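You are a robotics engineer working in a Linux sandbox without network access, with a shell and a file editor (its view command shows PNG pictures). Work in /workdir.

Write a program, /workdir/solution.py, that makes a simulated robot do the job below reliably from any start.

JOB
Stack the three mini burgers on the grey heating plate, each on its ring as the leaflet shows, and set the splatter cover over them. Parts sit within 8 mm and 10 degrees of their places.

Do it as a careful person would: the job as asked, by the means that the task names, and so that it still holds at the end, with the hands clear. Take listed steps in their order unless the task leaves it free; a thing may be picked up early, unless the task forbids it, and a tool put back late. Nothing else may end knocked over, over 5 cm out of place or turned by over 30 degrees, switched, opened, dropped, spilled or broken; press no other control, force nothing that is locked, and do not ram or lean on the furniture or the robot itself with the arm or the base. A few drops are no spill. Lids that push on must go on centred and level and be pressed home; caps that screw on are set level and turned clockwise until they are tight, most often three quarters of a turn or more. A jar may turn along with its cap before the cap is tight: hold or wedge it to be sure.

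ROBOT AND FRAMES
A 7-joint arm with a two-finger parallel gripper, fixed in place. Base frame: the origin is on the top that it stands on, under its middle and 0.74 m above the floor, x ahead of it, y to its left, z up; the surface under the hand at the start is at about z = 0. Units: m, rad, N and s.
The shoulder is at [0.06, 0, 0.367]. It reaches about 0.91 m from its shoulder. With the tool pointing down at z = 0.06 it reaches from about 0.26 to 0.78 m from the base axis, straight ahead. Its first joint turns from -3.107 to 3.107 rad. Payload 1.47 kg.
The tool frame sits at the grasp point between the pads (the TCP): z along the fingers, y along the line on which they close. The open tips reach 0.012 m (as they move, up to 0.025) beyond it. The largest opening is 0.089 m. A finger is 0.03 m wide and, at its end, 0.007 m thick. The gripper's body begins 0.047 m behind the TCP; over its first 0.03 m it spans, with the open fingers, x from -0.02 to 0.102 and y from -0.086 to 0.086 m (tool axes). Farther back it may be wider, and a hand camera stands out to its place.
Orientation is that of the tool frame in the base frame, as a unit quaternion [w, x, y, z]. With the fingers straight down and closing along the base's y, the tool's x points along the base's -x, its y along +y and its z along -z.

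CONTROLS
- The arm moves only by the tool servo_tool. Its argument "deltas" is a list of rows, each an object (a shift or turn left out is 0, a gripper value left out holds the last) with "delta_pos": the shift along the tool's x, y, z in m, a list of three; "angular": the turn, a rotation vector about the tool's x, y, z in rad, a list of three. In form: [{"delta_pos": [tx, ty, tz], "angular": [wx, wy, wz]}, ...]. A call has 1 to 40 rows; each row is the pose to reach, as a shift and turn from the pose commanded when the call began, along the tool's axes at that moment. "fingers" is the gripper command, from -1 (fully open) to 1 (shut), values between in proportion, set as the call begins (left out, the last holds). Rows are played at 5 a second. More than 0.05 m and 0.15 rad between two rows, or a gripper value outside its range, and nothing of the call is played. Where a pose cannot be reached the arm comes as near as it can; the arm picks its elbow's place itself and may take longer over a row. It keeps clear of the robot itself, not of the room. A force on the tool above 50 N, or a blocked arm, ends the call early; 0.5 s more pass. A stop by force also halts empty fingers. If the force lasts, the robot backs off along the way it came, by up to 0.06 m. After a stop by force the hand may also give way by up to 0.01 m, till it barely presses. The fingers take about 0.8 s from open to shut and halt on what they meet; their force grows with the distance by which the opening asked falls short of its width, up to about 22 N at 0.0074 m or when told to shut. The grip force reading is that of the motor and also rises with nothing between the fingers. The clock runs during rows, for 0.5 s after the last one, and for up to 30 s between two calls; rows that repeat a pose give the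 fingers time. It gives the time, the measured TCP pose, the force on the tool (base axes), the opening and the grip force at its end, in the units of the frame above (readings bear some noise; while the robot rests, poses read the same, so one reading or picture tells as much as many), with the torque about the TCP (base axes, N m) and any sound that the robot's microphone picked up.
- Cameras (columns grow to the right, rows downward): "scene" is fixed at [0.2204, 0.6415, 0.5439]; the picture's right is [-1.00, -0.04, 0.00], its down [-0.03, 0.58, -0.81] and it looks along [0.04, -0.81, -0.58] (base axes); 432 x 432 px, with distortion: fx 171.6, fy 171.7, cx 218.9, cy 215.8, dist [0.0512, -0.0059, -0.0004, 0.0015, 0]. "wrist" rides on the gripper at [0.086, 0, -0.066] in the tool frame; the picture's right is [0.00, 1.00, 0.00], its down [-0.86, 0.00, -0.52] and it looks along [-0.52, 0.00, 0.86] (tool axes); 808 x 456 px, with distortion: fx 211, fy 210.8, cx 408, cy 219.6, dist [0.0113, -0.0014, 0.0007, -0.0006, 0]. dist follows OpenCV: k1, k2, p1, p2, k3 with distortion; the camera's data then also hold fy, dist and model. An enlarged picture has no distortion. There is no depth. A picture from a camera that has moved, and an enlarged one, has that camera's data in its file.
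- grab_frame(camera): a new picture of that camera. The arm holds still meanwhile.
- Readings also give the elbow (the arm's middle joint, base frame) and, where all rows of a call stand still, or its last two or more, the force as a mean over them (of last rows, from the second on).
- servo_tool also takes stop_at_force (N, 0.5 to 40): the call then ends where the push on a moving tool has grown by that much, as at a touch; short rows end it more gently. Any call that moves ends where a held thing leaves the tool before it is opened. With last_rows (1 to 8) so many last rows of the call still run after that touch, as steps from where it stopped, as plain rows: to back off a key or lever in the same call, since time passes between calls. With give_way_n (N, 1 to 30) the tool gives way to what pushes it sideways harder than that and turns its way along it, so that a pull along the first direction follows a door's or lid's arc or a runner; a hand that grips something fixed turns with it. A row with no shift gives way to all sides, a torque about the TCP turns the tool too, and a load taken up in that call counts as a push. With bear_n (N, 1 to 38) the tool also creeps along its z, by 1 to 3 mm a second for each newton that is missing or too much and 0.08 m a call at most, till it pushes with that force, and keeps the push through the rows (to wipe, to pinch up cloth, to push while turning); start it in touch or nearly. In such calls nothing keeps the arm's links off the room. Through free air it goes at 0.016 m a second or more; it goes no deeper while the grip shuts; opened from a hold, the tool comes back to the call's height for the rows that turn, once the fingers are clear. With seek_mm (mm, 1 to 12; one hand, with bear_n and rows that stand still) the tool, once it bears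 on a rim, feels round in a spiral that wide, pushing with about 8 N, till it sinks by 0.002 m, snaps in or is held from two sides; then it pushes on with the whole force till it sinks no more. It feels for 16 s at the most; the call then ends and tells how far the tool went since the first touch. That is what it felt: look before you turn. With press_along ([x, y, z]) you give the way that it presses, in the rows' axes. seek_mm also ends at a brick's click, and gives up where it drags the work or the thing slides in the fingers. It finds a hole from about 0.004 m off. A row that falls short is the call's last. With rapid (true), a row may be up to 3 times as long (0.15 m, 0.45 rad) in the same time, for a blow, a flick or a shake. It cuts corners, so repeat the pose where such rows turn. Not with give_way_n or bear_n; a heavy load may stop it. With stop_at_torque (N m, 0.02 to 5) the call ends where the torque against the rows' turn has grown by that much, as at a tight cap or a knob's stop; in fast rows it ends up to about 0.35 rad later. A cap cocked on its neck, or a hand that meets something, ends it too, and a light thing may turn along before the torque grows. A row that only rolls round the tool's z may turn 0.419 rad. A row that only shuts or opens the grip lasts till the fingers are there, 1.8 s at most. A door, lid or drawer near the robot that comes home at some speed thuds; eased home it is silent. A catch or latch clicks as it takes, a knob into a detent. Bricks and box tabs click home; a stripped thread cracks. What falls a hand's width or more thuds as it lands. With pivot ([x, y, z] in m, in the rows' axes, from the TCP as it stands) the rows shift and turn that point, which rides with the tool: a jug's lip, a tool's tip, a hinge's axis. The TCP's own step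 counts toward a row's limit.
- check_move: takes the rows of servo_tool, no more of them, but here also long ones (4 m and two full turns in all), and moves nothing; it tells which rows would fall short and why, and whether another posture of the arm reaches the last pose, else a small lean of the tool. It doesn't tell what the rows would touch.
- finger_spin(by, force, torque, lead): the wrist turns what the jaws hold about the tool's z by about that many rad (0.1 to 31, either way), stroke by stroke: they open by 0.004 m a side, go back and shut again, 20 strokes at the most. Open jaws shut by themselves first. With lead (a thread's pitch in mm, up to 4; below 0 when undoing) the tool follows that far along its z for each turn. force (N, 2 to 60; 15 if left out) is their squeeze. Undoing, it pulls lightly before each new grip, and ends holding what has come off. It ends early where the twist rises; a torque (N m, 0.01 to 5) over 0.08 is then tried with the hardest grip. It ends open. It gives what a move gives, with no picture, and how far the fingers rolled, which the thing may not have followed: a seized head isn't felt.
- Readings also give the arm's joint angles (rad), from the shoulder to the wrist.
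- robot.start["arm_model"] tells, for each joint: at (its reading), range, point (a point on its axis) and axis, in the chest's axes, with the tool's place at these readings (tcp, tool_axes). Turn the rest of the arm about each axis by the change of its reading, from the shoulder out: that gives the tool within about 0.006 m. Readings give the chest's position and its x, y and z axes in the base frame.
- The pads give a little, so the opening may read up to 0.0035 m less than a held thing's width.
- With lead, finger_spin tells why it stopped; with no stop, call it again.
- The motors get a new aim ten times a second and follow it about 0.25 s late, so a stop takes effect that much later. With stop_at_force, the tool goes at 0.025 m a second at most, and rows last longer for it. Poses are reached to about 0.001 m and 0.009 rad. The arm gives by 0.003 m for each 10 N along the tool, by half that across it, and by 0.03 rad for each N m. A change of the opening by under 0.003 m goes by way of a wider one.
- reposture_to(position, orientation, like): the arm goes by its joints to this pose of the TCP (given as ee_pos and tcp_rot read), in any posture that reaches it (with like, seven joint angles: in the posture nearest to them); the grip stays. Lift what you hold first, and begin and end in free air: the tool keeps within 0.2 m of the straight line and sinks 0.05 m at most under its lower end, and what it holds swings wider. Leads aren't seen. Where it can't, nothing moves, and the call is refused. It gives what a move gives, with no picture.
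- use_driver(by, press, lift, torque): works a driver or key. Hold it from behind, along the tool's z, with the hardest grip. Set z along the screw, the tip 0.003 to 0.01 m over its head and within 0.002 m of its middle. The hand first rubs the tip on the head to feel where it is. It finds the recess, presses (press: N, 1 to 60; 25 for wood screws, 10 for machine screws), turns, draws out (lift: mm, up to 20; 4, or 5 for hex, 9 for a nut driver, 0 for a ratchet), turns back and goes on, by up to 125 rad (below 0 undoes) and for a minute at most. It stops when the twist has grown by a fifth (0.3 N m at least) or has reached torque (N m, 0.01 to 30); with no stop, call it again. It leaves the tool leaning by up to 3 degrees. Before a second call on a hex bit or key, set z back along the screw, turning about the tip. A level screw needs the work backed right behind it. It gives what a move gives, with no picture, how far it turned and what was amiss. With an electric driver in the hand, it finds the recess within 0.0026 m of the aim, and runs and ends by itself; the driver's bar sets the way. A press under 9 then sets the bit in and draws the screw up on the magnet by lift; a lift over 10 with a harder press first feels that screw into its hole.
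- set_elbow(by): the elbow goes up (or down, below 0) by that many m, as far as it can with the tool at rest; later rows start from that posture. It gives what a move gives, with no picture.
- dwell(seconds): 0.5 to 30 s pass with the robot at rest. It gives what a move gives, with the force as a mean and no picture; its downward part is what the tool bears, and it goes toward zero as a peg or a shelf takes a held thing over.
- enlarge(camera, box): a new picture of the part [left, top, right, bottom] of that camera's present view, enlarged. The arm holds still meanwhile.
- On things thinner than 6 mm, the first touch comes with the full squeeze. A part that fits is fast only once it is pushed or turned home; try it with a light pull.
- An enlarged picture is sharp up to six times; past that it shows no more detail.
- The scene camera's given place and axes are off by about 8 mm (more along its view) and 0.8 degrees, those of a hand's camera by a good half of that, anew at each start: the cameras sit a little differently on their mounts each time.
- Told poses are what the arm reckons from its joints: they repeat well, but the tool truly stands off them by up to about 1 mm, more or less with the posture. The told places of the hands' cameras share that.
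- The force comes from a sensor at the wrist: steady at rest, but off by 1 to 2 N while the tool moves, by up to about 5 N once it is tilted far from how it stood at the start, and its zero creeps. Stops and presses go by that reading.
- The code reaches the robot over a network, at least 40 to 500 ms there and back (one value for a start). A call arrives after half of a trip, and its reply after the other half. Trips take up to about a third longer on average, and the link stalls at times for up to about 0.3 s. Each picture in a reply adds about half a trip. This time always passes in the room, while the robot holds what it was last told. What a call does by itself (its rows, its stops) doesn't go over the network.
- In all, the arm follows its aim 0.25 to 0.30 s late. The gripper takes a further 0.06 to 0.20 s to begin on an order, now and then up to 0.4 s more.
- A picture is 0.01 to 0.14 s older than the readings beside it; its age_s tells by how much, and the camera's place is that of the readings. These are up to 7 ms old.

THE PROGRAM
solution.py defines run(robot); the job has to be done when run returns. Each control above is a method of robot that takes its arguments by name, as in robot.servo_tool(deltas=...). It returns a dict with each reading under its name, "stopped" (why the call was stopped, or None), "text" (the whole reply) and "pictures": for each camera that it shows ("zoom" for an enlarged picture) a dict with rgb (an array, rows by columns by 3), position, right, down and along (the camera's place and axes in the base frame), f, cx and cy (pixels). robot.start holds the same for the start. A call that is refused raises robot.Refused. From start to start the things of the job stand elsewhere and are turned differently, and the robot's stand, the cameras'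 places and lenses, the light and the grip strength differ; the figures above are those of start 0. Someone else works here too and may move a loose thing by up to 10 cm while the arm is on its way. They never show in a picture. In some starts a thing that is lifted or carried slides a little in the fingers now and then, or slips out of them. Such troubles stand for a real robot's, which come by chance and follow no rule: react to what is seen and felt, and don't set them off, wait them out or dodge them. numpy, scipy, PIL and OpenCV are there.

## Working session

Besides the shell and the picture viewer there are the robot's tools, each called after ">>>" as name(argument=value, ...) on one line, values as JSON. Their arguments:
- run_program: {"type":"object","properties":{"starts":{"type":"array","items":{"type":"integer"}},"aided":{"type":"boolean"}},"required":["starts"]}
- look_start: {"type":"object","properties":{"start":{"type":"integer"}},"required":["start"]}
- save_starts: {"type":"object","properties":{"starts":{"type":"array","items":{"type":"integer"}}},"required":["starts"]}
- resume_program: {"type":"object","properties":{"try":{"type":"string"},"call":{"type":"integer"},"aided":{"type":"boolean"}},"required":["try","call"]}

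Start 0 reads:
time_s: 0.0
ee_pos: [0.313, -0.1896, 0.2819]
tcp_rot: [0.002, 0.003, 1.0, 0.001]
wrist_force: [0.0, 0.0, 0.0]
torque: [0.0, 0.0, 0.0]
width: 0.0888
grip_force: 0.0
joint angles: [-0.916, -0.497, 0.257, 2.628, 0.15, 1.0, 2.375]
elbow: [0.0129, 0.0839, 0.6489]
chest position: [-0.0, -0.0, 0.3671]
chest axes: [[1.0, -0.0002, 0.0], [0.0002, 1.0, 0.0], [0.0, 0.0, 1.0]]
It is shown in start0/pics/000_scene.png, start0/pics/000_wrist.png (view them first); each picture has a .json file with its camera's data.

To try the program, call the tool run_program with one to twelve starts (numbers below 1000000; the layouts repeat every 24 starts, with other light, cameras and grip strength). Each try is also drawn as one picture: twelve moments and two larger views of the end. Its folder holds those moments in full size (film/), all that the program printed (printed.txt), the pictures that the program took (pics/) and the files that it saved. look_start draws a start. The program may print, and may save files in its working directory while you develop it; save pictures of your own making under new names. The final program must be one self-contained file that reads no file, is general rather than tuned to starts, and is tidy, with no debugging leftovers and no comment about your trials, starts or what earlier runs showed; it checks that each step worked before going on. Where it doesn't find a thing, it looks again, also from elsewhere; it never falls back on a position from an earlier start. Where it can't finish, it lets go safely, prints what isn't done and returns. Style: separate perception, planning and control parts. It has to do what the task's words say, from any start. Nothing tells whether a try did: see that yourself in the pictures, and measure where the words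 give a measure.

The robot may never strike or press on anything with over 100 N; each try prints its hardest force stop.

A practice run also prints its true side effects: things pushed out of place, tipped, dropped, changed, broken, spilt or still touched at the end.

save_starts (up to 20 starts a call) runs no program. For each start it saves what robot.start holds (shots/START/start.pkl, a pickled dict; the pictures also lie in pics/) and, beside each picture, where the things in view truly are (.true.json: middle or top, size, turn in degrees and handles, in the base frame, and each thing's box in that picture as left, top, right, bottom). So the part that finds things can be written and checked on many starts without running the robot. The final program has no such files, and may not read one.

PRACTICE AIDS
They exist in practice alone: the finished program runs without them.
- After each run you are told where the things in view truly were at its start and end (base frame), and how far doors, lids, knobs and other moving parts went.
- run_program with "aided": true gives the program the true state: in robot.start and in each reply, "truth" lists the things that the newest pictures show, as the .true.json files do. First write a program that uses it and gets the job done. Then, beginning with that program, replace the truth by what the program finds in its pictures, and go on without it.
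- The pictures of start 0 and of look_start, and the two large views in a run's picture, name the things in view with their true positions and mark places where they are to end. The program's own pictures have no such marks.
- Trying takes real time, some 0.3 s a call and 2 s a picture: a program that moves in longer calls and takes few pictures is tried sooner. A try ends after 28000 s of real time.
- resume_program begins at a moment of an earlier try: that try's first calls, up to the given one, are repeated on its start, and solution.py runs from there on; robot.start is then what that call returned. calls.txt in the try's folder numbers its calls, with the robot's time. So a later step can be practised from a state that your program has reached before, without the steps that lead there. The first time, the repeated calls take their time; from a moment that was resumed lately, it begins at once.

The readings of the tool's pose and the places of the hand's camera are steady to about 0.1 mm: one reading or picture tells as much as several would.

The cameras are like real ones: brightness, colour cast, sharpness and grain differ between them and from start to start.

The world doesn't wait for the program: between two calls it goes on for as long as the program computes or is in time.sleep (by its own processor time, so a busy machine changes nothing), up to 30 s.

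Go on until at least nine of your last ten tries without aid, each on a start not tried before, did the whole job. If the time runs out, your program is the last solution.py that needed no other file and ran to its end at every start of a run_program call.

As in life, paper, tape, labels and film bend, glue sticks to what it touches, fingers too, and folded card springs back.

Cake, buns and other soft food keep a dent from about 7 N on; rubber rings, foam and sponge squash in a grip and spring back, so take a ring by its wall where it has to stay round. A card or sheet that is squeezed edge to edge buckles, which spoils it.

```bash
cd /workdir; ls -laR . | head -50; cat start0/pics/*.json; nproc; python3 -V; pip list 2>/dev/null
```

```text
.:
total 16
drwxr-xr-x  4 agent agent 4096 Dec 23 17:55 .
drwxr-xr-x 22 root  root  4096 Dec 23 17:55 ..
drwxr-xr-x  2 agent agent 4096 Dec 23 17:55 pics
drwxr-xr-x  3 agent agent 4096 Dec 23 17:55 start0

./pics:
total 8
drwxr-xr-x 2 agent agent 4096 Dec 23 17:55 .
drwxr-xr-x 4 agent agent 4096 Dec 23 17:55 ..

./start0:
total 12
drwxr-xr-x 3 agent agent 4096 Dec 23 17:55 .
drwxr-xr-x 4 agent agent 4096 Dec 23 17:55 ..
drwxr-xr-x 2 agent agent 4096 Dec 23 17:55 pics

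./start0/pics:
total 824
drwxr-xr-x 2 agent agent   4096 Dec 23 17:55 .
drwxr-xr-x 3 agent agent   4096 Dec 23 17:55 ..
-rw-r--r-- 1 agent agent    276 Jan  1  1970 000_scene.json
-rw-r--r-- 1 agent agent 267191 Jan  1  1970 000_scene.png
-rw-r--r-- 1 agent agent    276 Jan  1  1970 000_wrist.json
-rw-r--r-- 1 agent agent 554864 Jan  1  1970 000_wrist.png
{"position": [0.2204, 0.6415, 0.5439], "right": [-0.999, -0.0446, 0.0], "down": [-0.026, 0.5828, -0.8122], "along": [0.0362, -0.8114, -0.5834], "f": 171.6, "cx": 218.9, "cy": 215.8, "fy": 171.7, "dist": [0.0512, -0.0059, -0.0004, 0.0015, 0], "model": "radial", "age_s": 0.081}{"position": [0.2266, -0.1896, 0.3485], "right": [0.0041, 1.0, 0.0022], "down": [0.8539, -0.0047, 0.5204], "along": [0.5204, -0.0002, -0.8539], "f": 211.0, "cx": 408.0, "cy": 219.6, "fy": 210.8, "dist": [0.0113, -0.0014, 0.0007, -0.0006, 0], "model": "radial", "age_s": 0.032}2
Python 3.13.15
```

View /workdir/start0/pics/000_scene.png

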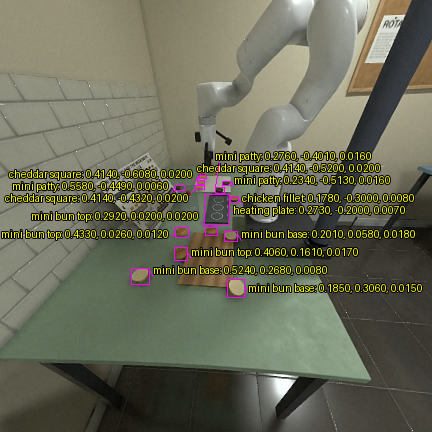

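View /workdir/start0/pics/000_wrist.png

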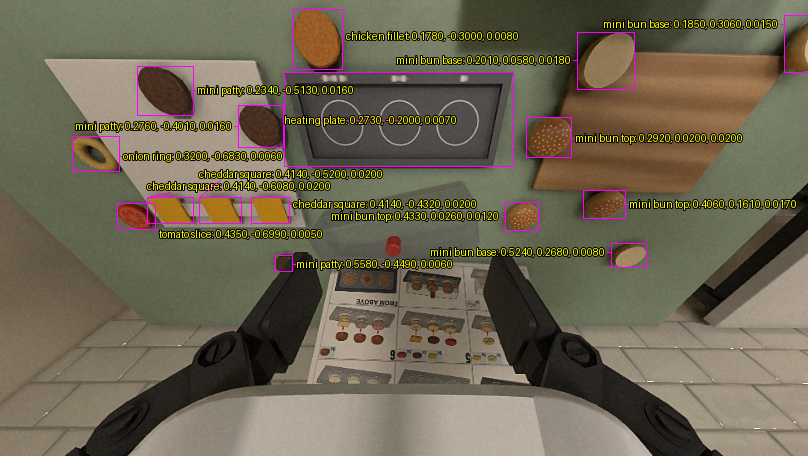

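>>> save_starts(starts=[0,1,2,3,4,5,6,7,8,9,10,11])

```text
shots/0: start.pkl, pics/000_scene.true.json, pics/000_wrist.true.json
shots/1: start.pkl, pics/000_scene.true.json, pics/000_wrist.true.json
shots/2: start.pkl, pics/000_scene.true.json, pics/000_wrist.true.json
shots/3: start.pkl, pics/000_scene.true.json, pics/000_wrist.true.json
shots/4: start.pkl, pics/000_scene.true.json, pics/000_wrist.true.json
shots/5: start.pkl, pics/000_scene.true.json, pics/000_wrist.true.json
shots/6: start.pkl, pics/000_scene.true.json, pics/000_wrist.true.json
shots/7: start.pkl, pics/000_scene.true.json, pics/000_wrist.true.json
shots/8: start.pkl, pics/000_scene.true.json, pics/000_wrist.true.json
shots/9: start.pkl, pics/000_scene.true.json, pics/000_wrist.true.json
shots/10: start.pkl, pics/000_scene.true.json, pics/000_wrist.true.json
shots/11: start.pkl, pics/000_scene.true.json, pics/000_wrist.true.json
```

>>> look_start(start=1)

```text
time_s: 0.0
ee_pos: [0.372, -0.2787, 0.3415]
tcp_rot: [0.0, 0.0, 1.0, 0.0]
wrist_force: [0.0, 0.0, 0.0]
torque: [0.0, 0.0, 0.0]
width: 0.0888
grip_force: 0.0
joint angles: [-0.853, -0.18, 0.117, 2.19, 0.023, 1.129, 2.393]
elbow: [0.0638, 0.0049, 0.6651]
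chest position: [-0.0001, -0.0, 0.3669]
chest axes: [[1.0, -0.0002, 0.0], [0.0002, 1.0, 0.0], [0.0, 0.0, 1.0]]
pictures: runs/002_start1/pics/000_scene.png, runs/002_start1/pics/000_wrist.png
```

```bash
cd /workdir; ls shots/0/pics; python3 -c "
import pickle, json
s=pickle.load(open('shots/0/start.pkl','rb'))
for k,v in s.items():
    if k!='pictures': print(k, v)
for k,v in s['pictures'].items():
    print(k, {a:(b if a!='rgb' else b.shape) for a,b in v.items()})
for f in ['scene','wrist']:
    t=json.load(open('shots/0/pics/000_%s.true.json'%f))
    print(type(t))
    for x in (t if isinstance(t,list) else t.items()): print(x)
"; python3 -c "import numpy, scipy, cv2, PIL; print(numpy.__version__, scipy.__version__, cv2.__version__, PIL.__version__)"; python3 -c "import matplotlib"; python3 -c "import sklearn"
```

```text
000_scene.json
000_scene.png
000_scene.true.json
000_wrist.json
000_wrist.png
000_wrist.true.json
stopped None
text time_s: 0.0
ee_pos: [0.313, -0.1896, 0.2819]
tcp_rot: [0.002, 0.003, 1.0, 0.001]
wrist_force: [0.0, 0.0, 0.0]
torque: [0.0, 0.0, 0.0]
width: 0.0888
grip_force: 0.0
joint angles: [-0.916, -0.497, 0.257, 2.628, 0.15, 1.0, 2.375]
elbow: [0.0129, 0.0839, 0.6489]
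chest position: [-0.0, -0.0, 0.3671]
chest axes: [[1.0, -0.0002, 0.0], [0.0002, 1.0, 0.0], [0.0, 0.0, 1.0]]
time_s 0.0
ee_pos [0.313, -0.1896, 0.2819]
tcp_rot [0.002, 0.003, 1.0, 0.001]
wrist_force [0.0, 0.0, 0.0]
torque [0.0, 0.0, 0.0]
width 0.0888
grip_force 0.0
joint angles [-0.916, -0.497, 0.257, 2.628, 0.15, 1.0, 2.375]
elbow [0.0129, 0.0839, 0.6489]
chest position [-0.0, -0.0, 0.3671]
chest axes [[1.0, -0.0002, 0.0], [0.0002, 1.0, 0.0], [0.0, 0.0, 1.0]]
arm_model {'at': [-0.9163, -0.49742, 0.25709, 2.62899, 0.1494, 0.9992, 2.37574], 'range': [[-3.05433, 3.05433], [-2.02458, 2.05949], [-3.05433, 3.05433], [-0.05236, 3.15905], [-3.05433, 3.05433], [-1.65806, 3.10669], [-3.05433, 3.05433]], 'point': [[0.06, 0.0, 0.0], [0.06, 0.0, 0.0], [-0.0251, 0.1109, 0.2575], [0.0126, 0.0836, 0.2818], [0.2577, -0.1373, 0.1615], [0.2577, -0.1373, 0.1615], [0.3126, -0.19, 0.0646]], 'axis': [[0.0, 0.0, 1.0], [0.7933, 0.6088, 0.0], [-0.2905, 0.3785, 0.8788], [0.6311, 0.7661, -0.1213], [0.6059, -0.5846, -0.5396], [0.6962, 0.7178, 0.004], [0.0039, 0.0018, -1.0]], 'slides': [False, False, False, False, False, False, False], 'tcp': [0.3132, -0.1898, -0.0852], 'tool_axes': [[-1.0, 0.0043, -0.0039], [0.0043, 1.0, 0.0018], [0.0039, 0.0018, -1.0]]}
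scene {'position': array([0.2204, 0.6415, 0.5439]), 'right': array([-0.999 , -0.0446,  0.    ]), 'down': array([-0.026 ,  0.5828, -0.8122]), 'along': array([ 0.0362, -0.8114, -0.5834]), 'f': 171.6, 'cx': 218.9, 'cy': 215.8, 'fy': 171.7, 'dist': array([ 0.0512, -0.0059, -0.0004,  0.0015,  0.    ]), 'model': 'radial', 'age_s': 0.081, 'rgb': (432, 432, 3)}
wrist {'position': array([ 0.2266, -0.1896,  0.3485]), 'right': array([0.0041, 1.    , 0.0022]), 'down': array([ 0.8539, -0.0047,  0.5204]), 'along': array([ 5.204e-01, -2.000e-04, -8.539e-01]), 'f': 211.0, 'cx': 408.0, 'cy': 219.6, 'fy': 210.8, 'dist': array([ 0.0113, -0.0014,  0.0007, -0.0006,  0.    ]), 'model': 'radial', 'age_s': 0.032, 'rgb': (456, 808, 3)}
<class 'dict'>
('time_s', 0.0)
('things', [{'name': 'heating plate', 'centre': [0.273, -0.2, 0.007], 'size': [0.3, 0.124, 0.013], 'yaw': -90.0, 'tilt': 0, 'foot_top_z': [0.0, 0.013], 'box': [204, 194, 229, 224]}, {'name': 'mini bun base', 'centre': [0.201, 0.058, 0.018], 'size': [0.056, 0.056, 0.016], 'yaw': -53.0, 'tilt': 0, 'foot_top_z': [0.01, 0.026], 'box': [224, 231, 237, 241]}, {'name': 'mini patty', 'centre': [0.234, -0.513, 0.016], 'size': [0.056, 0.056, 0.012], 'yaw': -97.0, 'tilt': 0, 'foot_top_z': [0.01, 0.022], 'box': [222, 181, 230, 185]}, {'name': 'cheddar square', 'centre': [0.414, -0.608, 0.02], 'size': [0.05, 0.05, 0.004], 'yaw': -90.0, 'tilt': 0, 'foot_top_z': [0.018, 0.022], 'box': [199, 175, 206, 178]}, {'name': 'tomato slice', 'centre': [0.435, -0.699, 0.005], 'size': [0.053, 0.053, 0.009], 'yaw': -73.0, 'tilt': 0, 'foot_top_z': [0.0, 0.009]}, {'name': 'mini bun top', 'centre': [0.406, 0.161, 0.017], 'size': [0.056, 0.056, 0.024], 'yaw': 80.0, 'tilt': 12, 'foot_top_z': [-0.001, 0.035], 'box': [174, 247, 187, 260]}, {'name': 'mini bun base', 'centre':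 [0.524, 0.268, 0.008], 'size': [0.056, 0.056, 0.016], 'yaw': 62.0, 'tilt': 0, 'foot_top_z': [0.0, 0.016], 'box': [131, 268, 149, 284]}, {'name': 'mini patty', 'centre': [0.558, -0.449, 0.006], 'size': [0.056, 0.056, 0.012], 'yaw': 68.0, 'tilt': 0, 'foot_top_z': [0.0, 0.012], 'box': [175, 185, 184, 190]}, {'name': 'cheddar square', 'centre': [0.414, -0.52, 0.02], 'size': [0.05, 0.05, 0.004], 'yaw': -90.0, 'tilt': 0, 'foot_top_z': [0.018, 0.022], 'box': [197, 180, 204, 184]}, {'name': 'mini patty', 'centre': [0.276, -0.401, 0.016], 'size': [0.056, 0.056, 0.012], 'yaw': -161.0, 'tilt': 0, 'foot_top_z': [0.01, 0.022], 'box': [215, 187, 224, 193]}, {'name': 'mini bun top', 'centre': [0.433, 0.026, 0.012], 'size': [0.056, 0.056, 0.024], 'yaw': 93.0, 'tilt': 0, 'foot_top_z': [0.0, 0.024], 'box': [175, 227, 188, 237]}, {'name': 'mini bun base', 'centre': [0.185, 0.306, 0.015], 'size': [0.056, 0.056, 0.016], 'yaw': 153.0, 'tilt': 18, 'foot_top_z': [-0.003, 0.033], 'box': [227, 279, 244, 297]}, {'name': 'chicken fillet', 'centre': [0.178, -0.3, 0.008], 'size': [0.055, 0.055, 0.015], 'yaw': -145.0, 'tilt': 0, 'foot_top_z': [0.0, 0.015], 'box': [230, 196, 238, 202]}, {'name': 'onion ring', 'centre': [0.32, -0.683, 0.006], 'size': [0.054, 0.054, 0.012], 'yaw': -179.0, 'tilt': 0, 'foot_top_z': [0.0, 0.012]}, {'name': 'cheddar square', 'centre': [0.414, -0.432, 0.02], 'size': [0.05, 0.05, 0.004], 'yaw': -90.0, 'tilt': 0, 'foot_top_z': [0.018, 0.022], 'box': [195, 185, 204, 189]}, {'name': 'mini bun top', 'centre': [0.292, 0.02, 0.02], 'size': [0.056, 0.056, 0.024], 'yaw': 167.0, 'tilt': 18, 'foot_top_z': [-0.002, 0.041], 'box': [205, 227, 217, 235]}])
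<class 'dict'>
('time_s', 0.0)
('things', [{'name': 'heating plate', 'centre': [0.273, -0.2, 0.007], 'size': [0.3, 0.124, 0.013], 'yaw': -90.0, 'tilt': 0, 'foot_top_z': [0.0, 0.013], 'box': [284, 72, 513, 166]}, {'name': 'mini bun base', 'centre': [0.201, 0.058, 0.018], 'size': [0.056, 0.056, 0.016], 'yaw': -53.0, 'tilt': 0, 'foot_top_z': [0.01, 0.026], 'box': [577, 32, 634, 89]}, {'name': 'mini patty', 'centre': [0.234, -0.513, 0.016], 'size': [0.056, 0.056, 0.012], 'yaw': -97.0, 'tilt': 0, 'foot_top_z': [0.01, 0.022], 'box': [137, 66, 193, 115]}, {'name': 'cheddar square', 'centre': [0.414, -0.608, 0.02], 'size': [0.05, 0.05, 0.004], 'yaw': -90.0, 'tilt': 0, 'foot_top_z': [0.018, 0.022], 'box': [147, 197, 193, 223]}, {'name': 'tomato slice', 'centre': [0.435, -0.699, 0.005], 'size': [0.053, 0.053, 0.009], 'yaw': -73.0, 'tilt': 0, 'foot_top_z': [0.0, 0.009], 'box': [117, 203, 155, 229]}, {'name': 'mini bun top', 'centre': [0.406, 0.161, 0.017], 'size': [0.056, 0.056, 0.024], 'yaw': 80.0, 'tilt': 12, 'foot_top_z': [-0.001, 0.035], 'box': [583, 190, 625, 218]}, {'name': 'mini bun base', 'centre': [0.524, 0.268, 0.008], 'size': [0.056, 0.056, 0.016], 'yaw': 62.0, 'tilt': 0, 'foot_top_z': [0.0, 0.016], 'box': [611, 243, 646, 267]}, {'name': 'mini patty', 'centre': [0.558, -0.449, 0.006], 'size': [0.056, 0.056, 0.012], 'yaw': 68.0, 'tilt': 0, 'foot_top_z': [0.0, 0.012], 'box': [275, 255, 292, 271]}, {'name': 'cheddar square', 'centre': [0.414, -0.52, 0.02], 'size': [0.05, 0.05, 0.004], 'yaw': -90.0, 'tilt': 0, 'foot_top_z': [0.018, 0.022], 'box': [199, 197, 241, 223]}, {'name': 'mini patty', 'centre': [0.276, -0.401, 0.016], 'size': [0.056, 0.056, 0.012], 'yaw': -161.0, 'tilt': 0, 'foot_top_z': [0.01, 0.022], 'box': [238, 105, 283, 147]}, {'name': 'mini bun top', 'centre': [0.433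, 0.026, 0.012], 'size': [0.056, 0.056, 0.024], 'yaw': 93.0, 'tilt': 0, 'foot_top_z': [0.0, 0.024], 'box': [505, 202, 538, 230]}, {'name': 'mini bun base', 'centre': [0.185, 0.306, 0.015], 'size': [0.056, 0.056, 0.016], 'yaw': 153.0, 'tilt': 18, 'foot_top_z': [-0.003, 0.033], 'box': [784, 15, 832, 72]}, {'name': 'chicken fillet', 'centre': [0.178, -0.3, 0.008], 'size': [0.055, 0.055, 0.015], 'yaw': -145.0, 'tilt': 0, 'foot_top_z': [0.0, 0.015], 'box': [293, 9, 342, 69]}, {'name': 'onion ring', 'centre': [0.32, -0.683, 0.006], 'size': [0.054, 0.054, 0.012], 'yaw': -179.0, 'tilt': 0, 'foot_top_z': [0.0, 0.012], 'box': [72, 136, 119, 171]}, {'name': 'cheddar square', 'centre': [0.414, -0.432, 0.02], 'size': [0.05, 0.05, 0.004], 'yaw': -90.0, 'tilt': 0, 'foot_top_z': [0.018, 0.022], 'box': [251, 197, 289, 223]}, {'name': 'mini bun top', 'centre': [0.292, 0.02, 0.02], 'size': [0.056, 0.056, 0.024], 'yaw': 167.0, 'tilt': 18, 'foot_top_z': [-0.002, 0.041], 'box': [526, 117, 571, 157]}])
2.3.5 1.16.1 4.12.0 12.3.0Traceback (most recent call last):
  File "<string>", line 1, in <module>
    import matplotlib
ModuleNotFoundError: No module named 'matplotlib'
Traceback (most recent call last):
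  File "<string>", line 1, in <module>
    import sklearn
ModuleNotFoundError: No module named 'sklearn'
```

View /workdir/runs/002_start1/pics/000_wrist.png

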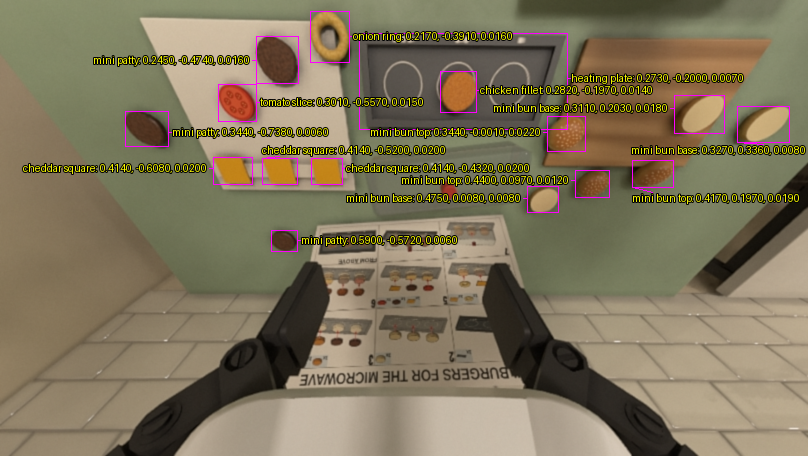

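View /workdir/runs/002_start1/pics/000_scene.png

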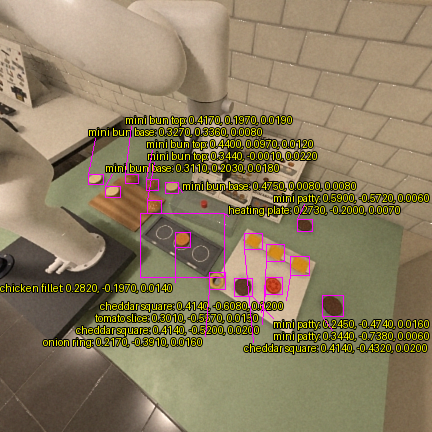

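>>> save_starts(starts=[12,13,14,15,16,17,18,19,20,21,22,23])

```text
shots/12: start.pkl, pics/000_scene.true.json, pics/000_wrist.true.json
shots/13: start.pkl, pics/000_scene.true.json, pics/000_wrist.true.json
shots/14: start.pkl, pics/000_scene.true.json, pics/000_wrist.true.json
shots/15: start.pkl, pics/000_scene.true.json, pics/000_wrist.true.json
shots/16: start.pkl, pics/000_scene.true.json, pics/000_wrist.true.json
shots/17: start.pkl, pics/000_scene.true.json, pics/000_wrist.true.json
shots/18: start.pkl, pics/000_scene.true.json, pics/000_wrist.true.json
shots/19: start.pkl, pics/000_scene.true.json, pics/000_wrist.true.json
shots/20: start.pkl, pics/000_scene.true.json, pics/000_wrist.true.json
shots/21: start.pkl, pics/000_scene.true.json, pics/000_wrist.true.json
shots/22: start.pkl, pics/000_scene.true.json, pics/000_wrist.true.json
shots/23: start.pkl, pics/000_scene.true.json, pics/000_wrist.true.json
```

```bash
cd /workdir; mkdir -p dev; cat > dev/mont.py <<'E'
import pickle, numpy as np, cv2, sys
for g in range(3):
    ims=[]
    for s in range(g*8,g*8+8):
        d=pickle.load(open(f'shots/{s}/start.pkl','rb'))
        im=d['pictures']['wrist']['rgb'][:400].copy()
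        cv2.putText(im,str(s),(5,25),0,0.9,(255,0,0),2)
        ims.append(im)
    m=np.vstack([np.hstack(ims[i:i+2]) for i in range(0,8,2)])
    cv2.imwrite(f'dev/m{g}.png',m[:,:,::-1])
E
python3 dev/mont.py
```

```text
(no output)
```

```bash
cd /workdir; python3 dev/mont.py; ls dev
```

```text
m0.png
m1.png
m2.png
mont.py
```

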